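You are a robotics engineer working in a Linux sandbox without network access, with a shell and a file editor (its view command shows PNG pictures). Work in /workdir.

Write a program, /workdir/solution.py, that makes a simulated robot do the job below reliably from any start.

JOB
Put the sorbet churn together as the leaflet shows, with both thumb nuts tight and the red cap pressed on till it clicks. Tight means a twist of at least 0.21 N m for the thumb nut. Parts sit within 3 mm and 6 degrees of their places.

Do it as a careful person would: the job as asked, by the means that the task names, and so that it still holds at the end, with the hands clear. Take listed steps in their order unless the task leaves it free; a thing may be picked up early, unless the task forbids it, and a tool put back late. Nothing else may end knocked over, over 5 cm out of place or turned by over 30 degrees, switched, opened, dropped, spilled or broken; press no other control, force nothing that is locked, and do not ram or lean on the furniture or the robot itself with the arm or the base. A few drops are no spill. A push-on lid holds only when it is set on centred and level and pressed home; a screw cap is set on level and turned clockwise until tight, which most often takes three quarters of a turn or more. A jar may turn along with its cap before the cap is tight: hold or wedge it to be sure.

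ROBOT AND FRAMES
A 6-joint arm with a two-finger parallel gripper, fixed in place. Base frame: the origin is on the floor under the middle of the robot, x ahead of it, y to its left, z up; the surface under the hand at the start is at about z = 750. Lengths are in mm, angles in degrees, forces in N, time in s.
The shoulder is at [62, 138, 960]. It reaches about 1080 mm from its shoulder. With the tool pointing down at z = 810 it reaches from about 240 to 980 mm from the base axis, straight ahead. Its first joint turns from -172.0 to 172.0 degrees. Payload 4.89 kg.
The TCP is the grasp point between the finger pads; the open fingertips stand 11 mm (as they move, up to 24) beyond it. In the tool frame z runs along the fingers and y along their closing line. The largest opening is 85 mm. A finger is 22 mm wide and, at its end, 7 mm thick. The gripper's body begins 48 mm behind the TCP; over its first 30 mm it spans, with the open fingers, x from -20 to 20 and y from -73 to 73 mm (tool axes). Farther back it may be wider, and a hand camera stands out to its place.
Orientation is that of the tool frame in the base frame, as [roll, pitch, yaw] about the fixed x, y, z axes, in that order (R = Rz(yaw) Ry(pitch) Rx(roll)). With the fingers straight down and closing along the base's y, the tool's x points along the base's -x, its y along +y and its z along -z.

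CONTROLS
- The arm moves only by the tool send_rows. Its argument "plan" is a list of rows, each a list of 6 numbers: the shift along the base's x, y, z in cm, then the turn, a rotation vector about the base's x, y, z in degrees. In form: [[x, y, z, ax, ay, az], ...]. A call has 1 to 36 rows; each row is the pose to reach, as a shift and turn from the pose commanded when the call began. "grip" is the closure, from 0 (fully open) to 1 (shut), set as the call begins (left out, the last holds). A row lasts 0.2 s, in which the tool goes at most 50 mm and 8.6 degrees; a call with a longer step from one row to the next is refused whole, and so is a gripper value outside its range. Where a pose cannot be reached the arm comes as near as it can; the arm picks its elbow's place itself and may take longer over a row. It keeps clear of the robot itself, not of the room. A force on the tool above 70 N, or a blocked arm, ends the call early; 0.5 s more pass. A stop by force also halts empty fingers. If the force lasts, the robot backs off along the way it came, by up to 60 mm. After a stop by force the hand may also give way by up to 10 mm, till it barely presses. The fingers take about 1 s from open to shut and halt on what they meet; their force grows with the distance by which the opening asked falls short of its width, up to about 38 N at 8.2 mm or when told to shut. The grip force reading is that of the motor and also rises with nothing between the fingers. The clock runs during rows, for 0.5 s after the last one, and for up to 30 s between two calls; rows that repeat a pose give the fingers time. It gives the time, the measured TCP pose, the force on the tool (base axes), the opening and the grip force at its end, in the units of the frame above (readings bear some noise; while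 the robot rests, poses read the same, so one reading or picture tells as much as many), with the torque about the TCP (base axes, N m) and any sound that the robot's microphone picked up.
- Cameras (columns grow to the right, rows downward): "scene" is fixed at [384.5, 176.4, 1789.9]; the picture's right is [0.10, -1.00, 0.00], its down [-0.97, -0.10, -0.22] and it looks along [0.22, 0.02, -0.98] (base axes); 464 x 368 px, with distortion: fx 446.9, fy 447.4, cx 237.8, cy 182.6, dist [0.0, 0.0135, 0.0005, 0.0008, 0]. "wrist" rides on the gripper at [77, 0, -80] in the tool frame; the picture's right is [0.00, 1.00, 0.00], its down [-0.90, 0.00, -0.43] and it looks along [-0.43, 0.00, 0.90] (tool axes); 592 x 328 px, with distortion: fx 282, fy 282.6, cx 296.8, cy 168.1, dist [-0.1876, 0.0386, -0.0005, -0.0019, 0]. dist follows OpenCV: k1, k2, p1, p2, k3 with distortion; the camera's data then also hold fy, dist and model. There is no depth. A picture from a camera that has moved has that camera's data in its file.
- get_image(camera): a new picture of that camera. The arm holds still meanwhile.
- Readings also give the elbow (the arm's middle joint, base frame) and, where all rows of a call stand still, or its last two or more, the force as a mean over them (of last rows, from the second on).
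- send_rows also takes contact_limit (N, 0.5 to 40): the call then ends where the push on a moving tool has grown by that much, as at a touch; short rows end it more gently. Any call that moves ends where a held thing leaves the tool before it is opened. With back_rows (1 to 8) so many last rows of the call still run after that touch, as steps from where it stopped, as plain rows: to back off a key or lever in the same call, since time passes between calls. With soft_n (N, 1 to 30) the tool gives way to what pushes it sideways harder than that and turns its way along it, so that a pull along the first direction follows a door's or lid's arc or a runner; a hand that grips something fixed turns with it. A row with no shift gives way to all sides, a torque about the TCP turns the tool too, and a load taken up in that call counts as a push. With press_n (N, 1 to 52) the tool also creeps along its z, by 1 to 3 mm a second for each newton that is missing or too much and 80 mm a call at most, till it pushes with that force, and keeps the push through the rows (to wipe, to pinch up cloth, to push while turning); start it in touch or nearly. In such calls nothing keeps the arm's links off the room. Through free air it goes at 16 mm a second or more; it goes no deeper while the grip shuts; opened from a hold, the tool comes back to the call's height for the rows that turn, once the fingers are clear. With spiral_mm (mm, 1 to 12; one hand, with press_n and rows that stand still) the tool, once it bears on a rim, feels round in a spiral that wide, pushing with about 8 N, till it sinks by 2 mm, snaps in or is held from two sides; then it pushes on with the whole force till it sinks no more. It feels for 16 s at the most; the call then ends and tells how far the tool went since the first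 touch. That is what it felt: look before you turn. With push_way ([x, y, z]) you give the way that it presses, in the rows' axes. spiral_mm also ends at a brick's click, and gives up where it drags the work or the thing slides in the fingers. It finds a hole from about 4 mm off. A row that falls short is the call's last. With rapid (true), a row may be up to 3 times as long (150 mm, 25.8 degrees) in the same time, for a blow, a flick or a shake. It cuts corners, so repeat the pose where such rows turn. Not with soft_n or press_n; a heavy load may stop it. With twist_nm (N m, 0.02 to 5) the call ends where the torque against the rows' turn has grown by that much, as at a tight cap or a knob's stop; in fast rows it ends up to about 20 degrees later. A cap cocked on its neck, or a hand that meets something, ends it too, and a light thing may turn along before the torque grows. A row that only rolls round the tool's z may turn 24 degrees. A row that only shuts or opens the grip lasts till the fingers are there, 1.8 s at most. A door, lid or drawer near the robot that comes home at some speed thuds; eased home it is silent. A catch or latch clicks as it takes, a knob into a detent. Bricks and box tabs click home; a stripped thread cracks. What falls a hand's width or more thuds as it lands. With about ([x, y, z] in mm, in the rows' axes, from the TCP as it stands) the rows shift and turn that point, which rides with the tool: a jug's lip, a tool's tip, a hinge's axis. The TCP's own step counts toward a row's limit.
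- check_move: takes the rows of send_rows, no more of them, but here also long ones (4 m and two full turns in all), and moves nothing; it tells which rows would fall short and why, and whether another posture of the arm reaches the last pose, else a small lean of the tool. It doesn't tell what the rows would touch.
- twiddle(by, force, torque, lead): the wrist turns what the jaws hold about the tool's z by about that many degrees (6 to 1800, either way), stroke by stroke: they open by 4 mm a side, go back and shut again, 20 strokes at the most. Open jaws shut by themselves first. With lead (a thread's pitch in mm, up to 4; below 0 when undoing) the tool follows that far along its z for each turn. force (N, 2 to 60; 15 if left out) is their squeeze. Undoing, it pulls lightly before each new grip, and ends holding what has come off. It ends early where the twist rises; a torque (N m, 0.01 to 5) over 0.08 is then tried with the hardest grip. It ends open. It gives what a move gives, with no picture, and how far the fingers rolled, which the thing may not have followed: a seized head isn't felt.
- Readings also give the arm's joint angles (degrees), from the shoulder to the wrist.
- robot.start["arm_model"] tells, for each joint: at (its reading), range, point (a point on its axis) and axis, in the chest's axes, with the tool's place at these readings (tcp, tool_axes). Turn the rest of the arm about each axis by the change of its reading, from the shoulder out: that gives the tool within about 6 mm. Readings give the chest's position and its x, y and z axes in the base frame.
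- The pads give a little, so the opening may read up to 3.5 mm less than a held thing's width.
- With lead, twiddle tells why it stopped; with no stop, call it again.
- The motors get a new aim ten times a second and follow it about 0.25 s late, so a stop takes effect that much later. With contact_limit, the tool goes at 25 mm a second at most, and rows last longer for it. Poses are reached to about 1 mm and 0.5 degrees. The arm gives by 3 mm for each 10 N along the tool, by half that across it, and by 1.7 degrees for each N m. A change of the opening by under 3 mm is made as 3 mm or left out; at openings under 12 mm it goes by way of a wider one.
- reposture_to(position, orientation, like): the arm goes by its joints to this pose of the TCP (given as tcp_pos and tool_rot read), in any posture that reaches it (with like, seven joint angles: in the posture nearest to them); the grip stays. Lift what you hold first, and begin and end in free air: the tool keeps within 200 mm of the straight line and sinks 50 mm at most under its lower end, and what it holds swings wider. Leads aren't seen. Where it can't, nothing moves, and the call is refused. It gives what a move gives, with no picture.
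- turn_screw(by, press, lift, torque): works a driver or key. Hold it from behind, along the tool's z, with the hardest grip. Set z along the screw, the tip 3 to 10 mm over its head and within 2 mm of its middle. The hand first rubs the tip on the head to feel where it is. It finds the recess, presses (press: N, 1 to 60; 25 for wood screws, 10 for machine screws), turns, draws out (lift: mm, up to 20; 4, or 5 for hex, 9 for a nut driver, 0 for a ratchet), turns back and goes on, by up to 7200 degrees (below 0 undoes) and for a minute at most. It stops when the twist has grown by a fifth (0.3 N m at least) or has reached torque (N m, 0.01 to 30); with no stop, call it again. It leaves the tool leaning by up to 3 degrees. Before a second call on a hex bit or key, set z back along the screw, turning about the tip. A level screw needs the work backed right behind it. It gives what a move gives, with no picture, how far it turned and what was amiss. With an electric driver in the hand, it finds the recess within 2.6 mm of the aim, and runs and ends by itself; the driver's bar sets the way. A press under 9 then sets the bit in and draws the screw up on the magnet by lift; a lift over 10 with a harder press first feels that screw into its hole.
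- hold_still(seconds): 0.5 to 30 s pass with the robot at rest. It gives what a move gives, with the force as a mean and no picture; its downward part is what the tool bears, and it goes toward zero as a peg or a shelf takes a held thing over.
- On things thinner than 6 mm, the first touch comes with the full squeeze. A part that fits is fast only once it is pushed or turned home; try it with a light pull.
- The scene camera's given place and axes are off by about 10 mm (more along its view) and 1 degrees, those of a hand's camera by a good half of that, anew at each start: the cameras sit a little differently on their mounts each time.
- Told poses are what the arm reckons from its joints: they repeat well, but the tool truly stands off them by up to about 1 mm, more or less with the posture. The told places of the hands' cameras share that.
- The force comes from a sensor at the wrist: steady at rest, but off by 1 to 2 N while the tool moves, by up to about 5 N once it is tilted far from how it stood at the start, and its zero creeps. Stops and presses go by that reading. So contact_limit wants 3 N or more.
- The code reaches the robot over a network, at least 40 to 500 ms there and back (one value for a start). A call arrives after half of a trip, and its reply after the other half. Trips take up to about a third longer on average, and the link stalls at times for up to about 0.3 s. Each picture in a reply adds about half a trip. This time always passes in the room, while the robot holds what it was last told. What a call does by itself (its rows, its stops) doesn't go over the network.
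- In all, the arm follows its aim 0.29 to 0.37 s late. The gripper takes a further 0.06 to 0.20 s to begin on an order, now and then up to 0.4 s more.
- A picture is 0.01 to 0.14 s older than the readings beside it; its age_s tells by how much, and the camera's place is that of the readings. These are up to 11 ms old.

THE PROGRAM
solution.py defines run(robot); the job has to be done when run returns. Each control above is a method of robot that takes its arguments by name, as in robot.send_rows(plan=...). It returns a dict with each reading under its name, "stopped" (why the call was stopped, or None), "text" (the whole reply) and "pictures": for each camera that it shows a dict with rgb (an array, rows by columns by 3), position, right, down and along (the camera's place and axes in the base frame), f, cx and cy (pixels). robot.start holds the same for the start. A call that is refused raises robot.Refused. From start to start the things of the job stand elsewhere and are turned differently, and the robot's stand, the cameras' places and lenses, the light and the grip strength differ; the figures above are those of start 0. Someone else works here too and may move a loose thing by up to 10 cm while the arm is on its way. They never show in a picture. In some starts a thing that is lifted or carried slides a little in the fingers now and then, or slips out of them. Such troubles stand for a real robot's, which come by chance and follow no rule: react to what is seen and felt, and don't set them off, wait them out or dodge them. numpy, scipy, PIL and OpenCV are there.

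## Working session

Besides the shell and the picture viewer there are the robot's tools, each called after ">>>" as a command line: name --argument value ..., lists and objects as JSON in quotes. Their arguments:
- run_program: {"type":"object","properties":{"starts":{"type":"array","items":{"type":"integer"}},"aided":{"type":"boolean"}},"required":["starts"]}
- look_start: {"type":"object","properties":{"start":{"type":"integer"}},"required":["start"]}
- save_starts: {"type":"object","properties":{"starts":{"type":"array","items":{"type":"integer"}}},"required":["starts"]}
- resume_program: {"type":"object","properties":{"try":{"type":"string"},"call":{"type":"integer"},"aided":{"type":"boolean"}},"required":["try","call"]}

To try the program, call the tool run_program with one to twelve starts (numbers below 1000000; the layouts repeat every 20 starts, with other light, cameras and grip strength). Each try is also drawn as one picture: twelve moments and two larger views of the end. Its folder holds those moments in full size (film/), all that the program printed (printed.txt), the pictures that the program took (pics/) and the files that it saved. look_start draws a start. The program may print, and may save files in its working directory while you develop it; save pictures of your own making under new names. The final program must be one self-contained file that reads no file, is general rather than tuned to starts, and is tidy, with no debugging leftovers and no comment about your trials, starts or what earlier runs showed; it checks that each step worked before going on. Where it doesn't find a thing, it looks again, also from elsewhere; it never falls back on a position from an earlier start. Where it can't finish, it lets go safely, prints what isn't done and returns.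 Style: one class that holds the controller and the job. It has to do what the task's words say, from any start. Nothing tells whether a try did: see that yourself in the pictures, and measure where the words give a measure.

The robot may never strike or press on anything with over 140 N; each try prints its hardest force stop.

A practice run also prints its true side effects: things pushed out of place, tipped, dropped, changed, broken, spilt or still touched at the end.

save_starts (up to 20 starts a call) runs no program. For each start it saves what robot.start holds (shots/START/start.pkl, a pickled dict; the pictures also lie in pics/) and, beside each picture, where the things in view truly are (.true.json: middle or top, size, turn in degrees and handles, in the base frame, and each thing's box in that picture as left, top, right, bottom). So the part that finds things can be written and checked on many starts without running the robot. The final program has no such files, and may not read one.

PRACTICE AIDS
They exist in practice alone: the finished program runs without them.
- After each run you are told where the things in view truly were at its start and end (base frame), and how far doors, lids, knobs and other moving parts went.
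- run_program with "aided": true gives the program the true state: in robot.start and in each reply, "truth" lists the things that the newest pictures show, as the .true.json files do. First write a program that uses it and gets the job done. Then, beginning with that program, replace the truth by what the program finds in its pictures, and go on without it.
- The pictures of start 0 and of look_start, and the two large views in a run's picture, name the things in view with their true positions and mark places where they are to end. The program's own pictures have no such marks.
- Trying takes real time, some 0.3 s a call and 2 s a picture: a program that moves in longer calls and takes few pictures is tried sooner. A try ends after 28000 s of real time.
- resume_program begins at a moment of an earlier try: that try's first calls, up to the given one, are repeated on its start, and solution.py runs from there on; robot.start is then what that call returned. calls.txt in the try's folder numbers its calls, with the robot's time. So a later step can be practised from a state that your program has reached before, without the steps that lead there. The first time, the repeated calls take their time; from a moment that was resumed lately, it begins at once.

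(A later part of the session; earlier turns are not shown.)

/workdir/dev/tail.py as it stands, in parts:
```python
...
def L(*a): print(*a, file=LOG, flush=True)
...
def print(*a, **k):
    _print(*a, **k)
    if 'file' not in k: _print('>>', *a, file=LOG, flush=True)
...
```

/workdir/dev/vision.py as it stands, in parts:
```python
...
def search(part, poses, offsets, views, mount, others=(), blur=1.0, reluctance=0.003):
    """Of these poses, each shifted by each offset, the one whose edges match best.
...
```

```bash
cd /workdir; ls runs | tail -20; for s in 87 88 89; do echo == $s; cat runs/031_start$s/printed.txt; done; ls runs/031_start87; grep -n "left the tool" runs/03[01]_*/log.txt | cut -c1-330 | head -40
```

```text
029_start78
029_start79
030_start77
030_start80
030_start81
030_start82
030_start83
030_start84
031_start85
031_start86
031_start87
031_start88
031_start89
031_start90
031_start91
031_start92
031_start93
031_start94
031_start95
031_start96
== 87
Trying again: the canister has slipped out of the fingers.
Trying again: the canister has slipped out of the fingers.
Not done: the canister is not to be seen. Not fitted: bridge, lid, large gear, crank, cap, canister, dasher, nut, nut, small gear.
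== 88
Trying again: the small gear has slipped out of the fingers.
Not done: the small gear is not to be seen. Not fitted: crank, small gear.
== 89
Trying again: the dasher has slipped out of the fingers.
Not done: the fallen dasher cannot be gripped where it stands. Not fitted: bridge, lid, large gear, crank, cap, fallen dasher, nut, nut, small gear.
calls.txt
film
film.png
log.pkl
log.txt
pics
printed.txt
solution.py
runs/030_start80/log.txt:271:#117 t254.7 12r[101.3,-195.0,169.2,-0.2,0.2,-13.9]  p=672.6,367.4,956.6 r=-179.9,-0.1,-165.2 F=0.2,0.9,-0.7 T=-0.11,0.03,0.00 w=16.0 joints allow a turn about the tool's z of: [170.0, -180.0] | stopped in row 4: the held thing left the tool; the commanded pose is now the measured one
runs/030_start80/log.txt:615:#312 t904.5 17r[54.3,260.2,169.2,0.1,0.2,74.1]  p=717.1,46.3,966.0 r=-179.8,-0.1,-159.8 F=0.3,0.8,-0.8 T=-0.10,0.03,0.00 w=13.6 joints allow a turn about the tool's z of: [200.0, -140.0] | heard: thud | stopped in row 9: the held thing left the tool; the commanded pose is now the measured one
runs/030_start80/log.txt:809:#408 t1071.4 16r[-55.7,282.4,170.9,0.1,0.1,-66.2]  p=789.0,-68.9,965.6 r=-179.9,-0.2,158.1 F=0.6,0.3,-1.2 T=-0.02,0.09,-0.01 w=7.7 joints allow a turn about the tool's z of: [170.0, -180.0] | heard: thud | stopped in row 6: the held thing left the tool; the commanded pose is now the measured one
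runs/030_start81/log.txt:564:#279 t885.8 11r[8.3,174.3,168.6,-0.0,0.0,-19.4]  p=704.7,8.7,953.6 r=-180.0,0.1,168.7 F=0.7,0.0,0.5 T=-0.01,0.12,-0.03 w=14.0 joints allow a turn about the tool's z of: [170.0, -170.0] | stopped in row 4: the held thing left the tool; the commanded pose is now the measured one
runs/030_start81/log.txt:642:#310 t955.6 13r[6.7,213.8,168.9,-0.1,-0.0,54.9]  p=708.5,52.1,961.6 r=-179.8,-0.1,170.2 F=0.4,0.7,0.1 T=-0.11,0.04,-0.03 w=14.0 joints allow a turn about the tool's z of: [170.0, -170.0] | heard: thud | stopped in row 6: the held thing left the tool; the commanded pose is now the measured one
runs/030_start83/log.txt:415:#191 t453.7 14r[170.9,119.1,-0.4,-0.1,0.2,62.8]  p=639.4,337.1,966.7 r=179.7,-0.6,-85.7 F=-0.6,-0.4,-1.1 T=0.06,-0.11,0.02 w=26.4 joints allow a turn about the tool's z of: [250.0, -100.0] | stopped in row 13: the held thing left the tool; the commanded pose is now the measured one
runs/030_start83/log.txt:547:#259 t603.0 17r[143.0,285.4,157.0,0.3,-0.1,49.5]  p=661.0,22.8,933.9 r=-180.0,0.2,149.6 F=-0.3,-0.4,-0.3 T=0.07,-0.04,0.01 w=18.3 joints allow a turn about the tool's z of: [150.0, -190.0] | stopped in row 5: the held thing left the tool; the commanded pose is now the measured one
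runs/031_start85/log.txt:661:#342 t959.4 8r[200.0,-40.0,0.0,0.0,0.0,20.0]  p=598.2,590.2,1045.0 r=179.6,0.0,-109.9 F=-0.8,-0.2,-0.4 T=0.04,-0.13,-0.02 w=8.8 joints allow a turn about the tool's z of: [200.0, -140.0] | heard: thud | stopped in row 7: the held thing left the tool; the commanded pose is now the measured one
runs/031_start85/log.txt:662:>> Trying again: the arm was stopped: stopped in row 7: the held thing left the tool; the commanded pose is now the measured one.
runs/031_start87/log.txt:150:#42 t105.5 18r[-126.3,-248.9,159.9,0.1,-0.2,74.8]  p=944.3,477.6,997.1 r=179.9,-35.0,45.2 F=0.0,-1.3,-2.0 T=0.26,-0.12,0.09 w=70.4 joints allow a turn about the tool's z of: [10.0, -330.0] | stopped in row 4: the held thing left the tool; the commanded pose is now the measured one
runs/031_start87/log.txt:237:#84 t202.8 20r[0.0,0.0,-23.9,0.0,0.0,0.0] {'contact_limit': 4} p=811.5,281.3,947.0 r=-180.0,34.8,-178.9 F=0.8,-1.9,-1.3 T=0.23,0.00,0.18 w=70.4 joints allow a turn about the tool's z of: [160.0, -180.0] | stopped in row 14: the held thing left the tool; the commanded pose is now the measured one
runs/031_start88/log.txt:684:#352 t957.2 3r[0.4,-0.2,-0.2,-0.1,0.1,0.1]  p=803.3,401.3,962.8 r=-178.4,-62.8,119.8 F=-3.0,3.8,-3.3 T=0.06,0.21,0.03 w=8.5 joints allow a turn about the tool's z of: [130.0, -220.0] | heard: thud | stopped in row 3: the held thing left the tool; the commanded pose is now the measured one
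runs/031_start89/log.txt:210:#76 t183.4 13r[-125.0,-225.6,159.9,0.2,-0.1,23.2]  p=838.8,521.5,1051.5 r=179.9,-25.2,64.4 F=-1.4,0.2,0.0 T=-0.05,-0.15,-0.10 w=0.0 joints allow a turn about the tool's z of: [30.0, -310.0] | stopped in row 5: the held thing left the tool; the commanded pose is now the measured one
runs/031_start92/log.txt:159:#45 t118.2 18r[31.3,-150.6,160.1,0.2,0.1,-35.3]  p=683.7,284.6,1076.3 r=179.9,-0.1,-150.0 F=-0.5,-0.1,-0.5 T=-0.01,-0.05,-0.01 w=70.4 joints allow a turn about the tool's z of: [190.0, -150.0] | heard: thud | stopped in row 7: the held thing left the tool; the commanded pose is now the measured one
runs/031_start93/log.txt:318:#146 t306.6 18r[265.0,-55.4,169.1,0.2,-0.1,-88.8]  p=598.5,229.8,953.3 r=-180.0,0.3,-90.6 F=-0.4,-0.2,-0.5 T=0.05,-0.07,-0.02 w=26.5 joints allow a turn about the tool's z of: [250.0, -90.0] | heard: thud | stopped in row 5: the held thing left the tool; the commanded pose is now the measured one
runs/031_start93/log.txt:689:#355 t970.9 16r[-27.3,268.4,171.2,0.3,-0.0,75.6]  p=829.8,38.7,975.9 r=180.0,-0.2,-128.9 F=0.2,-0.1,-0.9 T=0.08,0.00,-0.02 w=8.4 joints allow a turn about the tool's z of: [230.0, -110.0] | heard: thud | stopped in row 11: the held thing left the tool; the commanded pose is now the measured one
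runs/031_start94/log.txt:210:#76 t177.8 13r[154.8,-181.4,159.9,0.3,-0.2,6.5]  p=640.1,470.9,1053.9 r=179.8,0.2,-139.1 F=-0.2,-0.2,0.7 T=0.02,-0.04,0.02 w=0.0 joints allow a turn about the tool's z of: [180.0, -160.0] | heard: thud | stopped in row 6: the held thing left the tool; the commanded pose is now the measured one
runs/031_start94/log.txt:644:#314 t659.0 20r[180.0,136.9,156.9,-0.1,0.3,-9.9]  p=624.0,183.5,999.9 r=179.9,-0.3,-160.0 F=-0.1,0.9,0.4 T=-0.09,-0.02,0.01 w=18.0 joints allow a turn about the tool's z of: [190.0, -160.0] | heard: thud | stopped in row 11: the held thing left the tool; the commanded pose is now the measured one
runs/031_start94/log.txt:843:#422 t1163.9 13r[-13.6,239.5,168.9,0.1,0.2,36.7]  p=769.6,103.3,961.7 r=-179.7,0.1,-177.4 F=-0.7,0.2,0.4 T=0.03,-0.13,0.00 w=14.0 joints allow a turn about the tool's z of: [180.0, -170.0] | heard: thud | stopped in row 5: the held thing left the tool; the commanded pose is now the measured one
```

```bash
cd /workdir; sed -n 655,690p runs/031_start88/log.txt | grep -v '^view' | sed -E 's/ ?mean force: \[[^]]*\]( \|)?//; s/ ?joints allow a turn about the tool.s z of: \[[^]]*\]( \|)?//' | cut -c1-220
```

```text
== insert
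fit250 whole v[336] 797.9 419.0 955.8 0.0 -0.4 -58.8 d=0.0,-0.0,0.0,0.0,-0.0,-0.0 s=0.10
fit251 whole v[336] 797.0 420.4 955.1 -0.1 -28.6 -58.6 d=-0.0,0.0,0.2,0.2,0.2,0.1 s=0.28
SLID small gear 3.4 -8.3 2.2 -26.5 -10.2 2.5
#337 t936.5 13r[5.0,-8.4,-11.2,24.2,14.5,-0.1]  p=803.8,411.3,961.8 r=-179.7,-28.0,120.9 F=-0.7,1.1,-1.7 T=-0.16,-0.20,0.01 w=18.4
#338 t937.7 3r[-0.1,0.1,-0.3,0.0,-0.0,-0.0]  p=803.7,411.2,961.9 r=-179.8,-28.0,120.9 F=0.5,1.0,-1.2 T=-0.18,-0.22,0.00 w=18.4
#339 t939.0 3r[-0.0,0.1,-0.2,0.0,0.0,-0.0]  p=803.3,411.6,961.5 r=-179.6,-28.1,120.9 F=-1.8,1.4,-2.0 T=-0.16,-0.14,0.00 w=18.4
#340 t940.5 20r[0.0,0.0,-23.3,0.0,0.0,0.0] {'contact_limit': 4} p=803.8,410.9,960.3 r=-179.6,-28.0,120.9 F=-1.0,0.6,-1.6 T=-0.27,-0.17,0.03 w=18.4 stopped in row 5: the force on the tool changed by as much as was asked; 
HEIGHT small gear 0.1,-0.7,32.1,-0.1,0.1,0.1
fit252 whole v[341] 799.7 417.5 945.3 -0.3 -0.1 -59.0 d=0.1,-0.1,0.0,0.0,0.0,-0.0 s=0.20
fit253 whole v[341] 800.2 416.6 933.6 -0.4 -30.3 -58.7 d=0.2,-0.3,-0.6,-0.1,-0.0,0.1 s=0.39
SLID small gear 4.7 -11.6 -9.4 -28.3 -10.7 2.8
HEIGHT small gear 6.6,-11.5,22.7,-26.0,-15.3,0.3
== draw_out
#342 t943.3 9r[0.0,0.0,22.3,0.0,0.0,0.0] {'contact_limit': 9} p=803.5,411.8,982.5 r=-179.6,-28.1,120.9 F=-1.5,1.8,-2.3 T=-0.20,-0.10,0.03 w=18.4
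fit254 whole v[343] 799.3 418.5 967.5 -0.3 -30.2 -58.9 d=0.0,-0.0,0.0,-0.0,-0.0,-0.0 s=0.42
fit255 whole v[343] 799.9 417.6 965.5 -0.1 -35.1 -59.3 d=0.2,-0.3,-0.6,-0.3,-0.4,-0.3 s=0.62
SLID small gear 1.1 -2.6 -2.7 -4.6 -1.8 -0.3
#344 t947.4 16r[6.5,-10.7,-15.7,30.0,18.1,0.3]  p=809.6,400.1,970.0 r=178.0,-61.9,122.3 F=2.3,3.8,3.4 T=0.24,-0.01,-0.12 w=18.4
#345 t948.7 3r[0.1,0.5,-1.5,0.3,0.8,0.4]  p=809.0,399.9,969.5 r=178.7,-62.5,121.7 F=4.3,3.7,6.9 T=0.23,-0.10,-0.14 w=18.7
#346 t949.7 3r[0.3,0.4,-0.8,0.1,0.3,0.3]  p=807.6,402.3,969.2 r=178.9,-62.8,121.7 F=4.6,4.0,5.8 T=0.21,-0.15,-0.16 w=18.7 out of reach, approached as far as the arm can: row 2 (row 2: joint 3 at its end (1 is at the shou
#347 t951.0 3r[0.6,-0.3,-0.6,-0.0,0.2,0.1]  p=807.3,402.1,969.1 r=178.6,-62.8,121.9 F=4.8,4.2,6.6 T=0.23,-0.15,-0.17 w=18.7
#348 t952.3 3r[0.5,-0.2,-0.4,-0.0,0.2,0.1]  p=807.0,402.3,969.1 r=178.5,-63.0,122.0 F=5.8,5.6,7.9 T=0.31,-0.12,-0.12 w=18.7
#349 t953.5 3r[0.5,-0.2,-0.4,-0.0,0.1,0.1]  p=807.0,402.2,969.0 r=178.3,-63.1,122.0 F=5.5,5.2,9.0 T=0.43,-0.13,-0.20 w=18.7
#350 t954.4 3r[0.4,-0.2,-0.3,-0.1,0.1,0.1]  p=807.0,402.2,969.0 r=178.3,-63.1,122.1 F=5.6,5.1,9.0 T=0.45,-0.12,-0.20 w=18.7 out of reach, approached as far as the arm can: row 1 (row 1: joint 3 at its end (1 is at the sh
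#351 t955.7 3r[0.4,-0.1,-0.3,-0.1,0.1,0.1]  p=806.7,402.6,968.9 r=178.3,-63.2,122.1 F=5.1,6.2,9.1 T=0.49,-0.08,-0.19 w=18.7
#352 t957.2 3r[0.4,-0.2,-0.2,-0.1,0.1,0.1]  p=803.3,401.3,962.8 r=-178.4,-62.8,119.8 F=-3.0,3.8,-3.3 T=0.06,0.21,0.03 w=8.5 heard: thud | stopped in row 3: the held thing left the tool; the commanded pose is now the meas
>> Trying again: the small gear has slipped out of the fingers.
== look_again small gear
#353 t961.7 19r[-333.3,-461.3,82.2,-31.5,-57.4,53.0]  p=470.0,-59.6,1044.9 r=-180.0,0.0,-179.9 F=0.4,0.4,0.8 T=-0.07,0.04,0.02 w=8.5
#355 t964.9 12r[10.0,310.0,0.0,0.0,0.0,0.0]  p=479.4,250.2,1045.1 r=179.9,0.0,180.0 F=-0.8,0.7,0.6 T=-0.11,-0.11,0.01 w=8.5
```

```bash
cd /workdir; sed -n 618,656p runs/031_start88/log.txt | grep -v '^view' | sed -E 's/ ?mean force: \[[^]]*\]( \|)?//; s/ ?joints allow a turn about the tool.s z of: \[[^]]*\]( \|)?//' | cut -c1-200; cd dev; cat ov.py | head -50; python3 ov.py 031_start88 250 251 252 253 254 255
```

```text
== fit_part small gear bridge
== pick small gear
#320 t906.9 2r[0.0,0.0,0.0,0.0,0.0,0.0] {'grip': 0.62} p=801.7,392.1,985.7 r=-180.0,-14.8,-85.1 F=0.7,0.7,0.8 T=-0.06,0.07,-0.06 w=32.0
#321 t908.0 2r[0.0,0.0,0.0,0.0,0.0,0.0]  p=801.7,392.1,985.7 r=-180.0,-14.8,-85.1 F=0.6,0.6,1.0 T=-0.03,0.07,-0.05 w=32.0
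#322 t911.9 16r[-90.8,-256.3,-75.5,12.8,-10.3,-86.5]  p=710.8,136.3,909.4 r=-179.8,0.1,-172.2 F=0.0,0.6,0.8 T=-0.08,-0.01,0.02 w=32.0
fit232 small gear v[323] 711.4 136.0 750.0 0.0 0.0 74.9 d=0.3,-0.0,0.0,0.0,0.0,-0.4 s=0.47
fit233 small gear v[323] 711.5 136.0 750.0 0.0 0.0 104.9 d=0.1,-0.0,0.0,0.0,0.0,-0.1 s=0.40
fit234 small gear v[323] 711.5 135.9 750.0 0.0 0.0 134.9 d=0.1,-0.1,0.0,0.0,0.0,-0.1 s=0.42
fit235 small gear v[323] 711.5 136.0 750.0 0.0 0.0 74.8 d=0.0,-0.0,0.0,0.0,0.0,-0.1 s=0.47
fit236 small gear v[323] 711.6 136.0 750.0 0.0 0.0 104.8 d=0.1,-0.0,0.0,0.0,0.0,-0.0 s=0.41
fit237 small gear v[323] 711.5 135.9 750.0 0.0 0.0 134.8 d=0.1,-0.1,0.0,0.0,0.0,-0.1 s=0.41
#324 t913.9 4r[0.3,-0.1,-75.0,0.0,0.0,-0.5]  p=710.9,135.7,834.8 r=-179.8,0.1,-172.7 F=0.1,0.5,0.5 T=-0.07,0.00,0.01 w=32.0
fit238 small gear v[325] 711.5 135.9 750.0 0.0 0.0 74.8 d=-0.0,-0.1,0.0,0.0,0.0,0.0 s=0.49
fit239 small gear v[325] 711.5 135.8 750.0 0.0 0.0 104.8 d=0.0,-0.1,0.0,0.0,0.0,0.0 s=0.42
fit240 small gear v[325] 711.5 135.8 750.0 0.0 0.0 134.8 d=0.0,-0.1,0.0,0.0,0.0,-0.0 s=0.43
fit241 small gear v[323, 325] 711.4 135.9 750.0 0.0 0.0 74.8 d=-0.0,0.0,0.0,0.0,0.0,-0.0 s=0.49
fit242 small gear v[323, 325] 711.5 135.8 750.0 0.0 0.0 104.8 d=0.1,-0.1,0.0,0.0,0.0,-0.0 s=0.41
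fit243 small gear v[323, 325] 711.5 135.8 750.0 0.0 0.0 134.8 d=0.1,-0.1,0.0,0.0,0.0,-0.0 s=0.42
#326 t915.5 2r[-0.0,-0.1,0.0,0.0,-0.0,-0.0]  p=710.9,135.7,834.8 r=-179.8,0.1,-172.7 F=-0.2,0.7,0.3 T=-0.10,-0.05,0.02 w=32.0
#327 t916.8 3r[0.3,0.1,-0.4,0.1,0.1,-0.0]  p=711.8,135.8,833.9 r=-179.8,0.1,-172.7 F=0.0,0.7,0.6 T=-0.10,-0.02,0.01 w=32.0
#328 t920.8 17r[-0.0,0.1,-45.0,0.0,0.0,0.0] {'contact_limit': 6} p=711.3,136.0,789.4 r=-179.8,0.1,-172.7 F=-0.7,-0.2,1.3 T=0.02,-0.11,0.01 w=32.0
#329 t922.7 2r[0.0,0.0,0.0,0.0,0.0,0.0] {'grip': 0.9} p=711.3,136.0,789.5 r=-179.8,0.1,-172.7 F=-0.7,-0.2,1.4 T=0.01,-0.10,0.02 w=18.4
#330 t923.8 2r[0.0,0.0,0.0,0.0,0.0,0.0]  p=711.3,136.0,789.5 r=-179.8,0.1,-172.7 F=-1.0,-0.2,1.2 T=0.00,-0.15,0.02 w=18.4
fit244 whole v[331] 711.5 136.3 772.5 0.0 -0.0 7.8 d=0.1,0.3,0.0,-0.0,-0.0,0.5 s=0.56
fit245 whole v[331] 712.9 136.2 770.8 0.0 2.0 7.3 d=-0.1,0.1,-0.1,-0.1,0.5,-0.0 s=0.57
#332 t925.9 6r[0.0,0.0,20.0,0.0,0.0,0.0]  p=711.1,135.8,808.9 r=-179.8,0.1,-172.7 F=-0.7,0.5,0.3 T=-0.09,-0.08,0.00 w=18.4
== bring bridge
#333 t930.0 17r[104.6,253.8,172.0,-0.4,-0.0,-66.4]  p=815.7,390.3,981.9 r=-179.6,0.0,120.8 F=-0.1,0.9,2.2 T=-0.08,-0.04,0.00 w=18.7
fit246 whole v[334] 815.6 390.2 965.1 -0.2 0.1 -59.3 d=0.0,-0.1,0.1,0.0,0.0,-0.0 s=0.16
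fit247 whole v[334] 815.1 391.0 966.9 -0.3 -19.8 -59.1 d=-0.1,0.1,0.3,-0.3,-0.2,0.1 s=0.15
fit248 whole v[334] 803.5 375.2 750.0 0.0 0.0 95.9 d=0.2,-0.2,0.0,0.0,0.0,0.0 s=0.68
fit249 bridge v[334] 803.7 375.3 875.0 0.0 0.0 96.2 d=0.1,0.0,0.0,0.0,0.0,0.0 s=0.82
#335 t932.9 3r[-17.8,30.0,-8.1,-0.0,-0.0,0.2]  p=797.8,419.2,972.7 r=-179.9,0.4,121.2 F=-0.6,-1.2,-0.7 T=-0.18,-0.07,0.03 w=18.4
== insert
from lib import *
import re
def load(run):
    d=sorted(glob.glob(f'{D}/../runs/{run}*/log.pkl'))[-1][:-8]; G=pickle.load(open(d+'/log.pkl','rb')); G['dir']=d; return G
def getview(G,n):
    f=sorted(glob.glob(G['dir']+'/pics/*_wrist.png'),key=lambda x:int(os.path.basename(x).split('_')[0]))[1+sorted(G['views']).index(n)][:-4]; j=json.load(open(f+'.json')); j=j.get('camera',j)
    pic=dict(j); pic['rgb']=cv2.imread(f+'.png')[...,::-1].copy()
    v=make_view(pic,G['views'][n]['tool'],[],1); v.hand=G['views'][n]['hand']; v.n=n; return v
def show(G,k,full=False,out=420,size=None):
    F=G['fits'][k]; v=getview(G,F['views'][-1]); v.hand=F['hands'][0]
    items=[(p or n,q) for n,p,q in zip(F['names'],F['parts'],F['poses'])]
    return overlay(v,F['mount'],items,[o for o in F['others'] if not any(np.allclose(o[1],b) for b in F['before'])],size=size,out=out)
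if __name__=='__main__':
    G=load(sys.argv[1]); ims=[]
    for a in sys.argv[2:]:
        if a[0]=='v': ims.append(getview(G,int(a[1:])).rgb[::-1,::-1].astype(np.uint8))
        else: ims.append(show(G,int(a),out=500))
    mont(ims,2 if len(ims) in (2,4) or sys.argv[2][0]=='v' else 3,f'{D}/../pics/a.png')
```

View /workdir/pics/a.png

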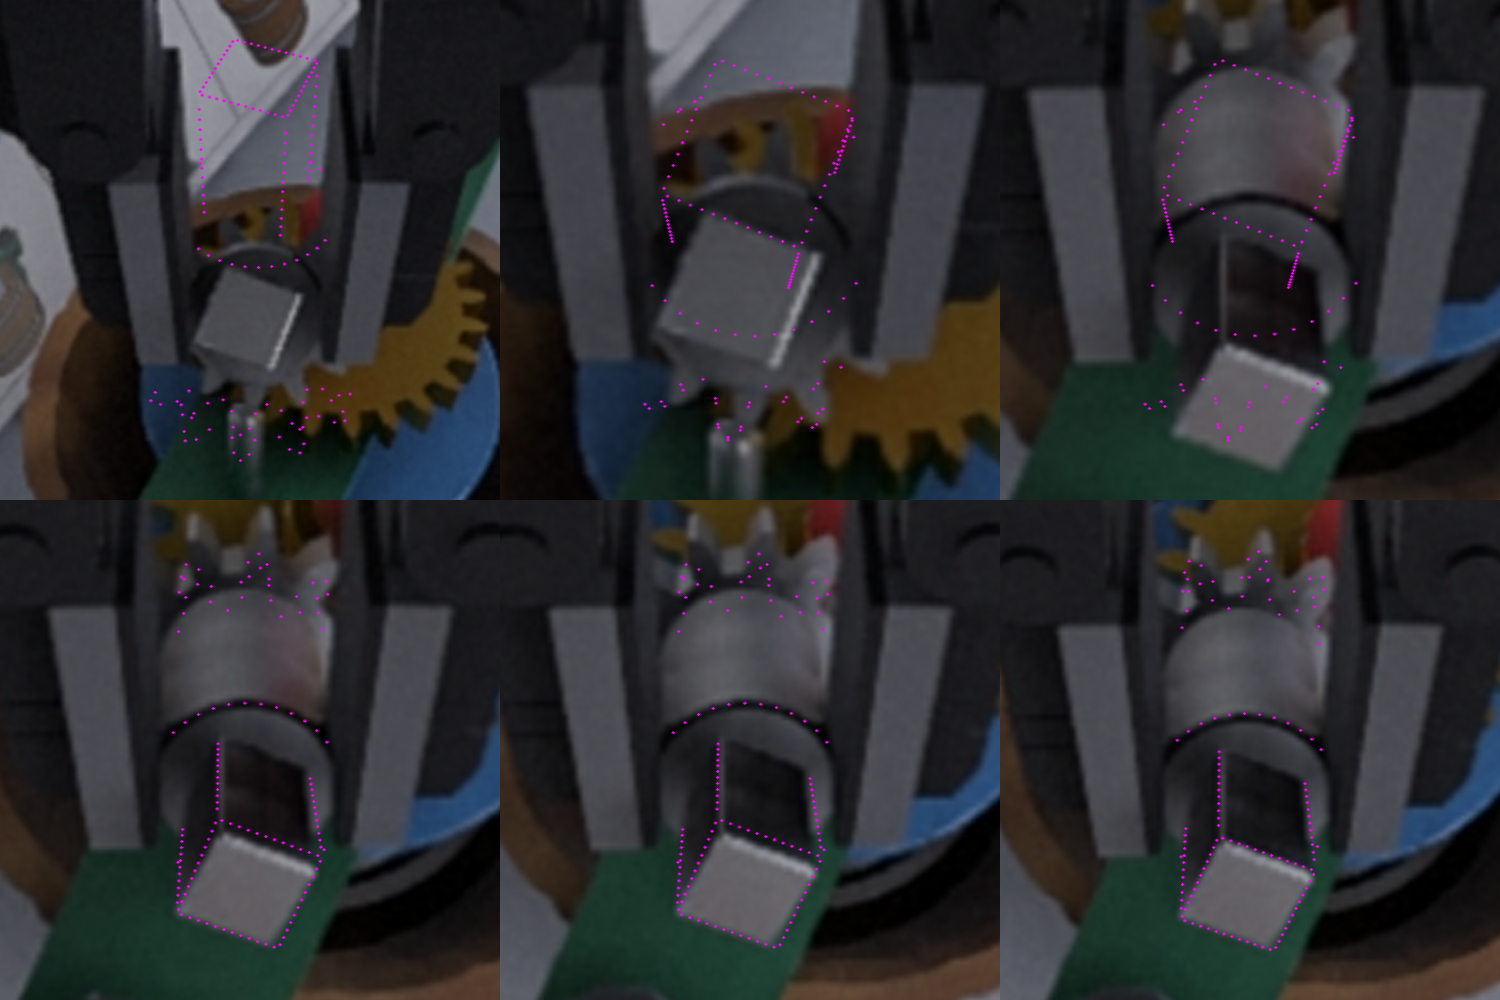

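```bash
cd /workdir; grep -H "^SLID" runs/02[3-9]_*/log.txt runs/03*/log.txt | sed 's/runs.//; s/.log.txt:SLID//' | awk '{printf "%s; ", $0} END {print ""}' | fold -w 4000
cat > dev/t34.py <<'E'
import re,glob,collections,numpy as np
S=collections.defaultdict(list)
for f in sorted(glob.glob('/workdir/runs/02[3-9]_*/log.txt')+glob.glob('/workdir/runs/03*/log.txt')):
    kind=None;L=open(f).read().split('\n');stage=None
    for i,l in enumerate(L[:-1]):
        if l.startswith('== '):
            w=l[3:].split(' ',1);stage=w[0]
            if w[0]=='pick': kind=w[1]
        if l.startswith('view') and ' whole v' in L[i+1] and ' whole v' in L[i+2] and stage in('pick','bring','insert','set_down','draw_out'):
            a,b=[float(re.search(r's=([\d.]+)',L[i+k]).group(1)) for k in (1,2)]
            S[kind].append((max(a,b) if b>a+.08 else a,f.split('/')[3],L[i].split()[1],stage))
for k,v in S.items():
    s=np.array([x[0] for x in v]);print(k,len(v),np.percentile(s,[0,2,10,50]).round(2),[x for x in sorted(v)[:4]])
E
python3 dev/t34.py
```

```text
025_start64 crank -1.0 -0.5 -0.6 -3.2 6.9 0.2; 026_start1 canister 0.1 -0.2 1.1 -0.2 -0.3 0.0; 026_start2 canister 2.3 -0.1 0.1 -0.1 -1.6 0.0; 026_start3 canister -0.6 -0.6 -5.9 -0.2 0.2 -0.0; 026_start6 fallen canister -0.9 0.7 1.9 0.6 1.3 -0.2; 027_start1 fallen canister -0.7 0.0 -0.5 -0.0 -0.1 -0.0; 027_start1 fallen dasher 0.4 0.1 -1.2 0.0 -0.1 -0.3; 027_start1 fallen dasher -0.6 -0.0 -1.2 -0.0 0.1 0.0; 027_start2 fallen dasher -0.0 1.7 -0.1 0.1 -0.1 -1.8; 027_start2 fallen dasher -0.3 0.2 -1.3 0.0 -0.2 -0.2; 027_start3 fallen canister -0.7 -1.8 -0.9 -0.0 -0.1 3.2; 027_start5 canister -1.5 0.8 -0.4 0.7 1.2 0.0; 027_start5 fallen dasher -1.4 0.2 -1.1 0.0 -0.4 -0.2; 028_start60 bridge -0.5 -0.0 -3.2 0.0 0.2 0.0; 029_start65 small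 gear 0.7 -0.3 -2.5 -0.0 -0.0 1.4; 029_start78 large gear 0.1 -0.1 -5.0 -0.2 -0.1 0.5; 030_start77 bridge 0.1 -0.0 -8.5 0.0 0.0 0.0; 030_start77 cap -0.7 0.6 -2.7 3.3 3.3 0.1; 030_start77 crank -0.6 -0.3 -0.8 -0.0 0.0 2.9; 030_start80 large gear 0.1 0.1 -6.6 0.1 -0.1 -0.9; 030_start83 bridge 0.6 -0.1 -5.2 -0.0 -3.2 0.3; 030_start83 crank -0.5 -0.2 -0.6 -0.0 0.0 2.0; 031_start85 bridge -0.6 -0.0 -6.6 -0.0 0.1 0.1; 031_start85 small gear -0.9 0.3 -2.5 0.1 0.3 0.4; 031_start88 small gear 3.4 -8.3 2.2 -26.5 -10.2 2.5; 031_start88 small gear 4.7 -11.6 -9.4 -28.3 -10.7 2.8; 031_start88 small gear 1.1 -2.6 -2.7 -4.6 -1.8 -0.3; 031_start90 dasher -0.1 0.0 -6.8 0.0 0.1 -1.8; 031_start90 large gear -0.0 0.2 -6.2 0.1 0.0 -0.0; 031_start90 crank -0.0 0.0 -0.2 1.5 3.4 0.0; 031_start92 dasher -0.0 -0.0 0.0 -0.0 0.0 2.2; 031_start92 lid 0.0 0.1 0.2 0.3 -0.5 1.5; 031_start94 fallen dasher 1.0 0.0 -1.0 -0.0 -0.3 0.0; 031_start94 dasher 1.1 -1.1 -0.2 -0.3 -0.3 -1.2; 031_start94 bridge 0.2 0.0 -6.2 -0.0 -0.1 -0.0; 031_start94 cap 1.3 -0.7 2.4 -0.2 -0.3 0.0; 031_start94 crank 0.8 0.4 0.1 -0.1 0.1 1.4; 
canister 129 [0.46 0.5  0.61 0.73] [(0.46, '027_start3', '44', 'set_down'), (0.47, '026_start6', '45', 'set_down'), (0.48, '030_start82', '49', 'pick'), (0.51, '027_start5', '47', 'set_down')]
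dasher 113 [0.22 0.48 0.56 0.68] [(0.22, '027_start5', '147', 'set_down'), (0.41, '027_start1', '175', 'set_down'), (0.47, '029_start78', '112', 'bring'), (0.5, '026_start1', '172', 'set_down')]
lid 79 [0.52 0.56 0.64 0.71] [(0.52, '029_start62', '142', 'bring'), (0.55, '029_start62', '144', 'insert'), (0.56, '025_start62', '115', 'insert'), (0.57, '025_start62', '113', 'bring')]
bridge 106 [0.45 0.56 0.64 0.76] [(0.45, '030_start82', '165', 'set_down'), (0.56, '025_start62', '149', 'set_down'), (0.56, '029_start62', '175', 'set_down'), (0.56, '030_start82', '162', 'pick')]
nut 158 [0.45 0.52 0.61 0.7 ] [(0.45, '029_start62', '267', 'pick'), (0.47, '029_start62', '277', 'insert'), (0.52, '025_start62', '242', 'pick'), (0.52, '029_start62', '270', 'bring')]
large gear 83 [0.53 0.57 0.62 0.71] [(0.53, '025_start62', '286', 'insert'), (0.56, '029_start62', '310', 'insert'), (0.58, '025_start62', '281', 'pick'), (0.58, '029_start62', '308', 'bring')]
cap 79 [0.44 0.58 0.6  0.66] [(0.44, '031_start96', '306', 'bring'), (0.57, '025_start62', '314', 'insert'), (0.58, '030_start84', '309', 'insert'), (0.58, '031_start88', '293', 'pick')]
small gear 88 [0.16 0.36 0.54 0.65] [(0.16, '031_start88', '334', 'bring'), (0.28, '031_start88', '336', 'insert'), (0.39, '031_start88', '341', 'insert'), (0.47, '030_start82', '357', 'pick')]
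crank 70 [0.49 0.55 0.59 0.66] [(0.49, '030_start77', '385', 'pick'), (0.53, '025_start63', '385', 'pick'), (0.57, '030_start84', '369', 'pick'), (0.59, '029_start74', '346', 'pick')]
fallen canister 18 [0.21 0.27 0.48 0.7 ] [(0.21, '026_start2', '105', 'set_down'), (0.4, '026_start2', '102', 'pick'), (0.52, '027_start2', '124', 'set_down'), (0.59, '027_start5', '91', 'set_down')]
fallen dasher 30 [0.24 0.36 0.56 0.71] [(0.24, '027_start3', '221', 'set_down'), (0.45, '027_start1', '241', 'set_down'), (0.51, '031_start94', '153', 'set_down'), (0.57, '027_start5', '209', 'pick')]
```

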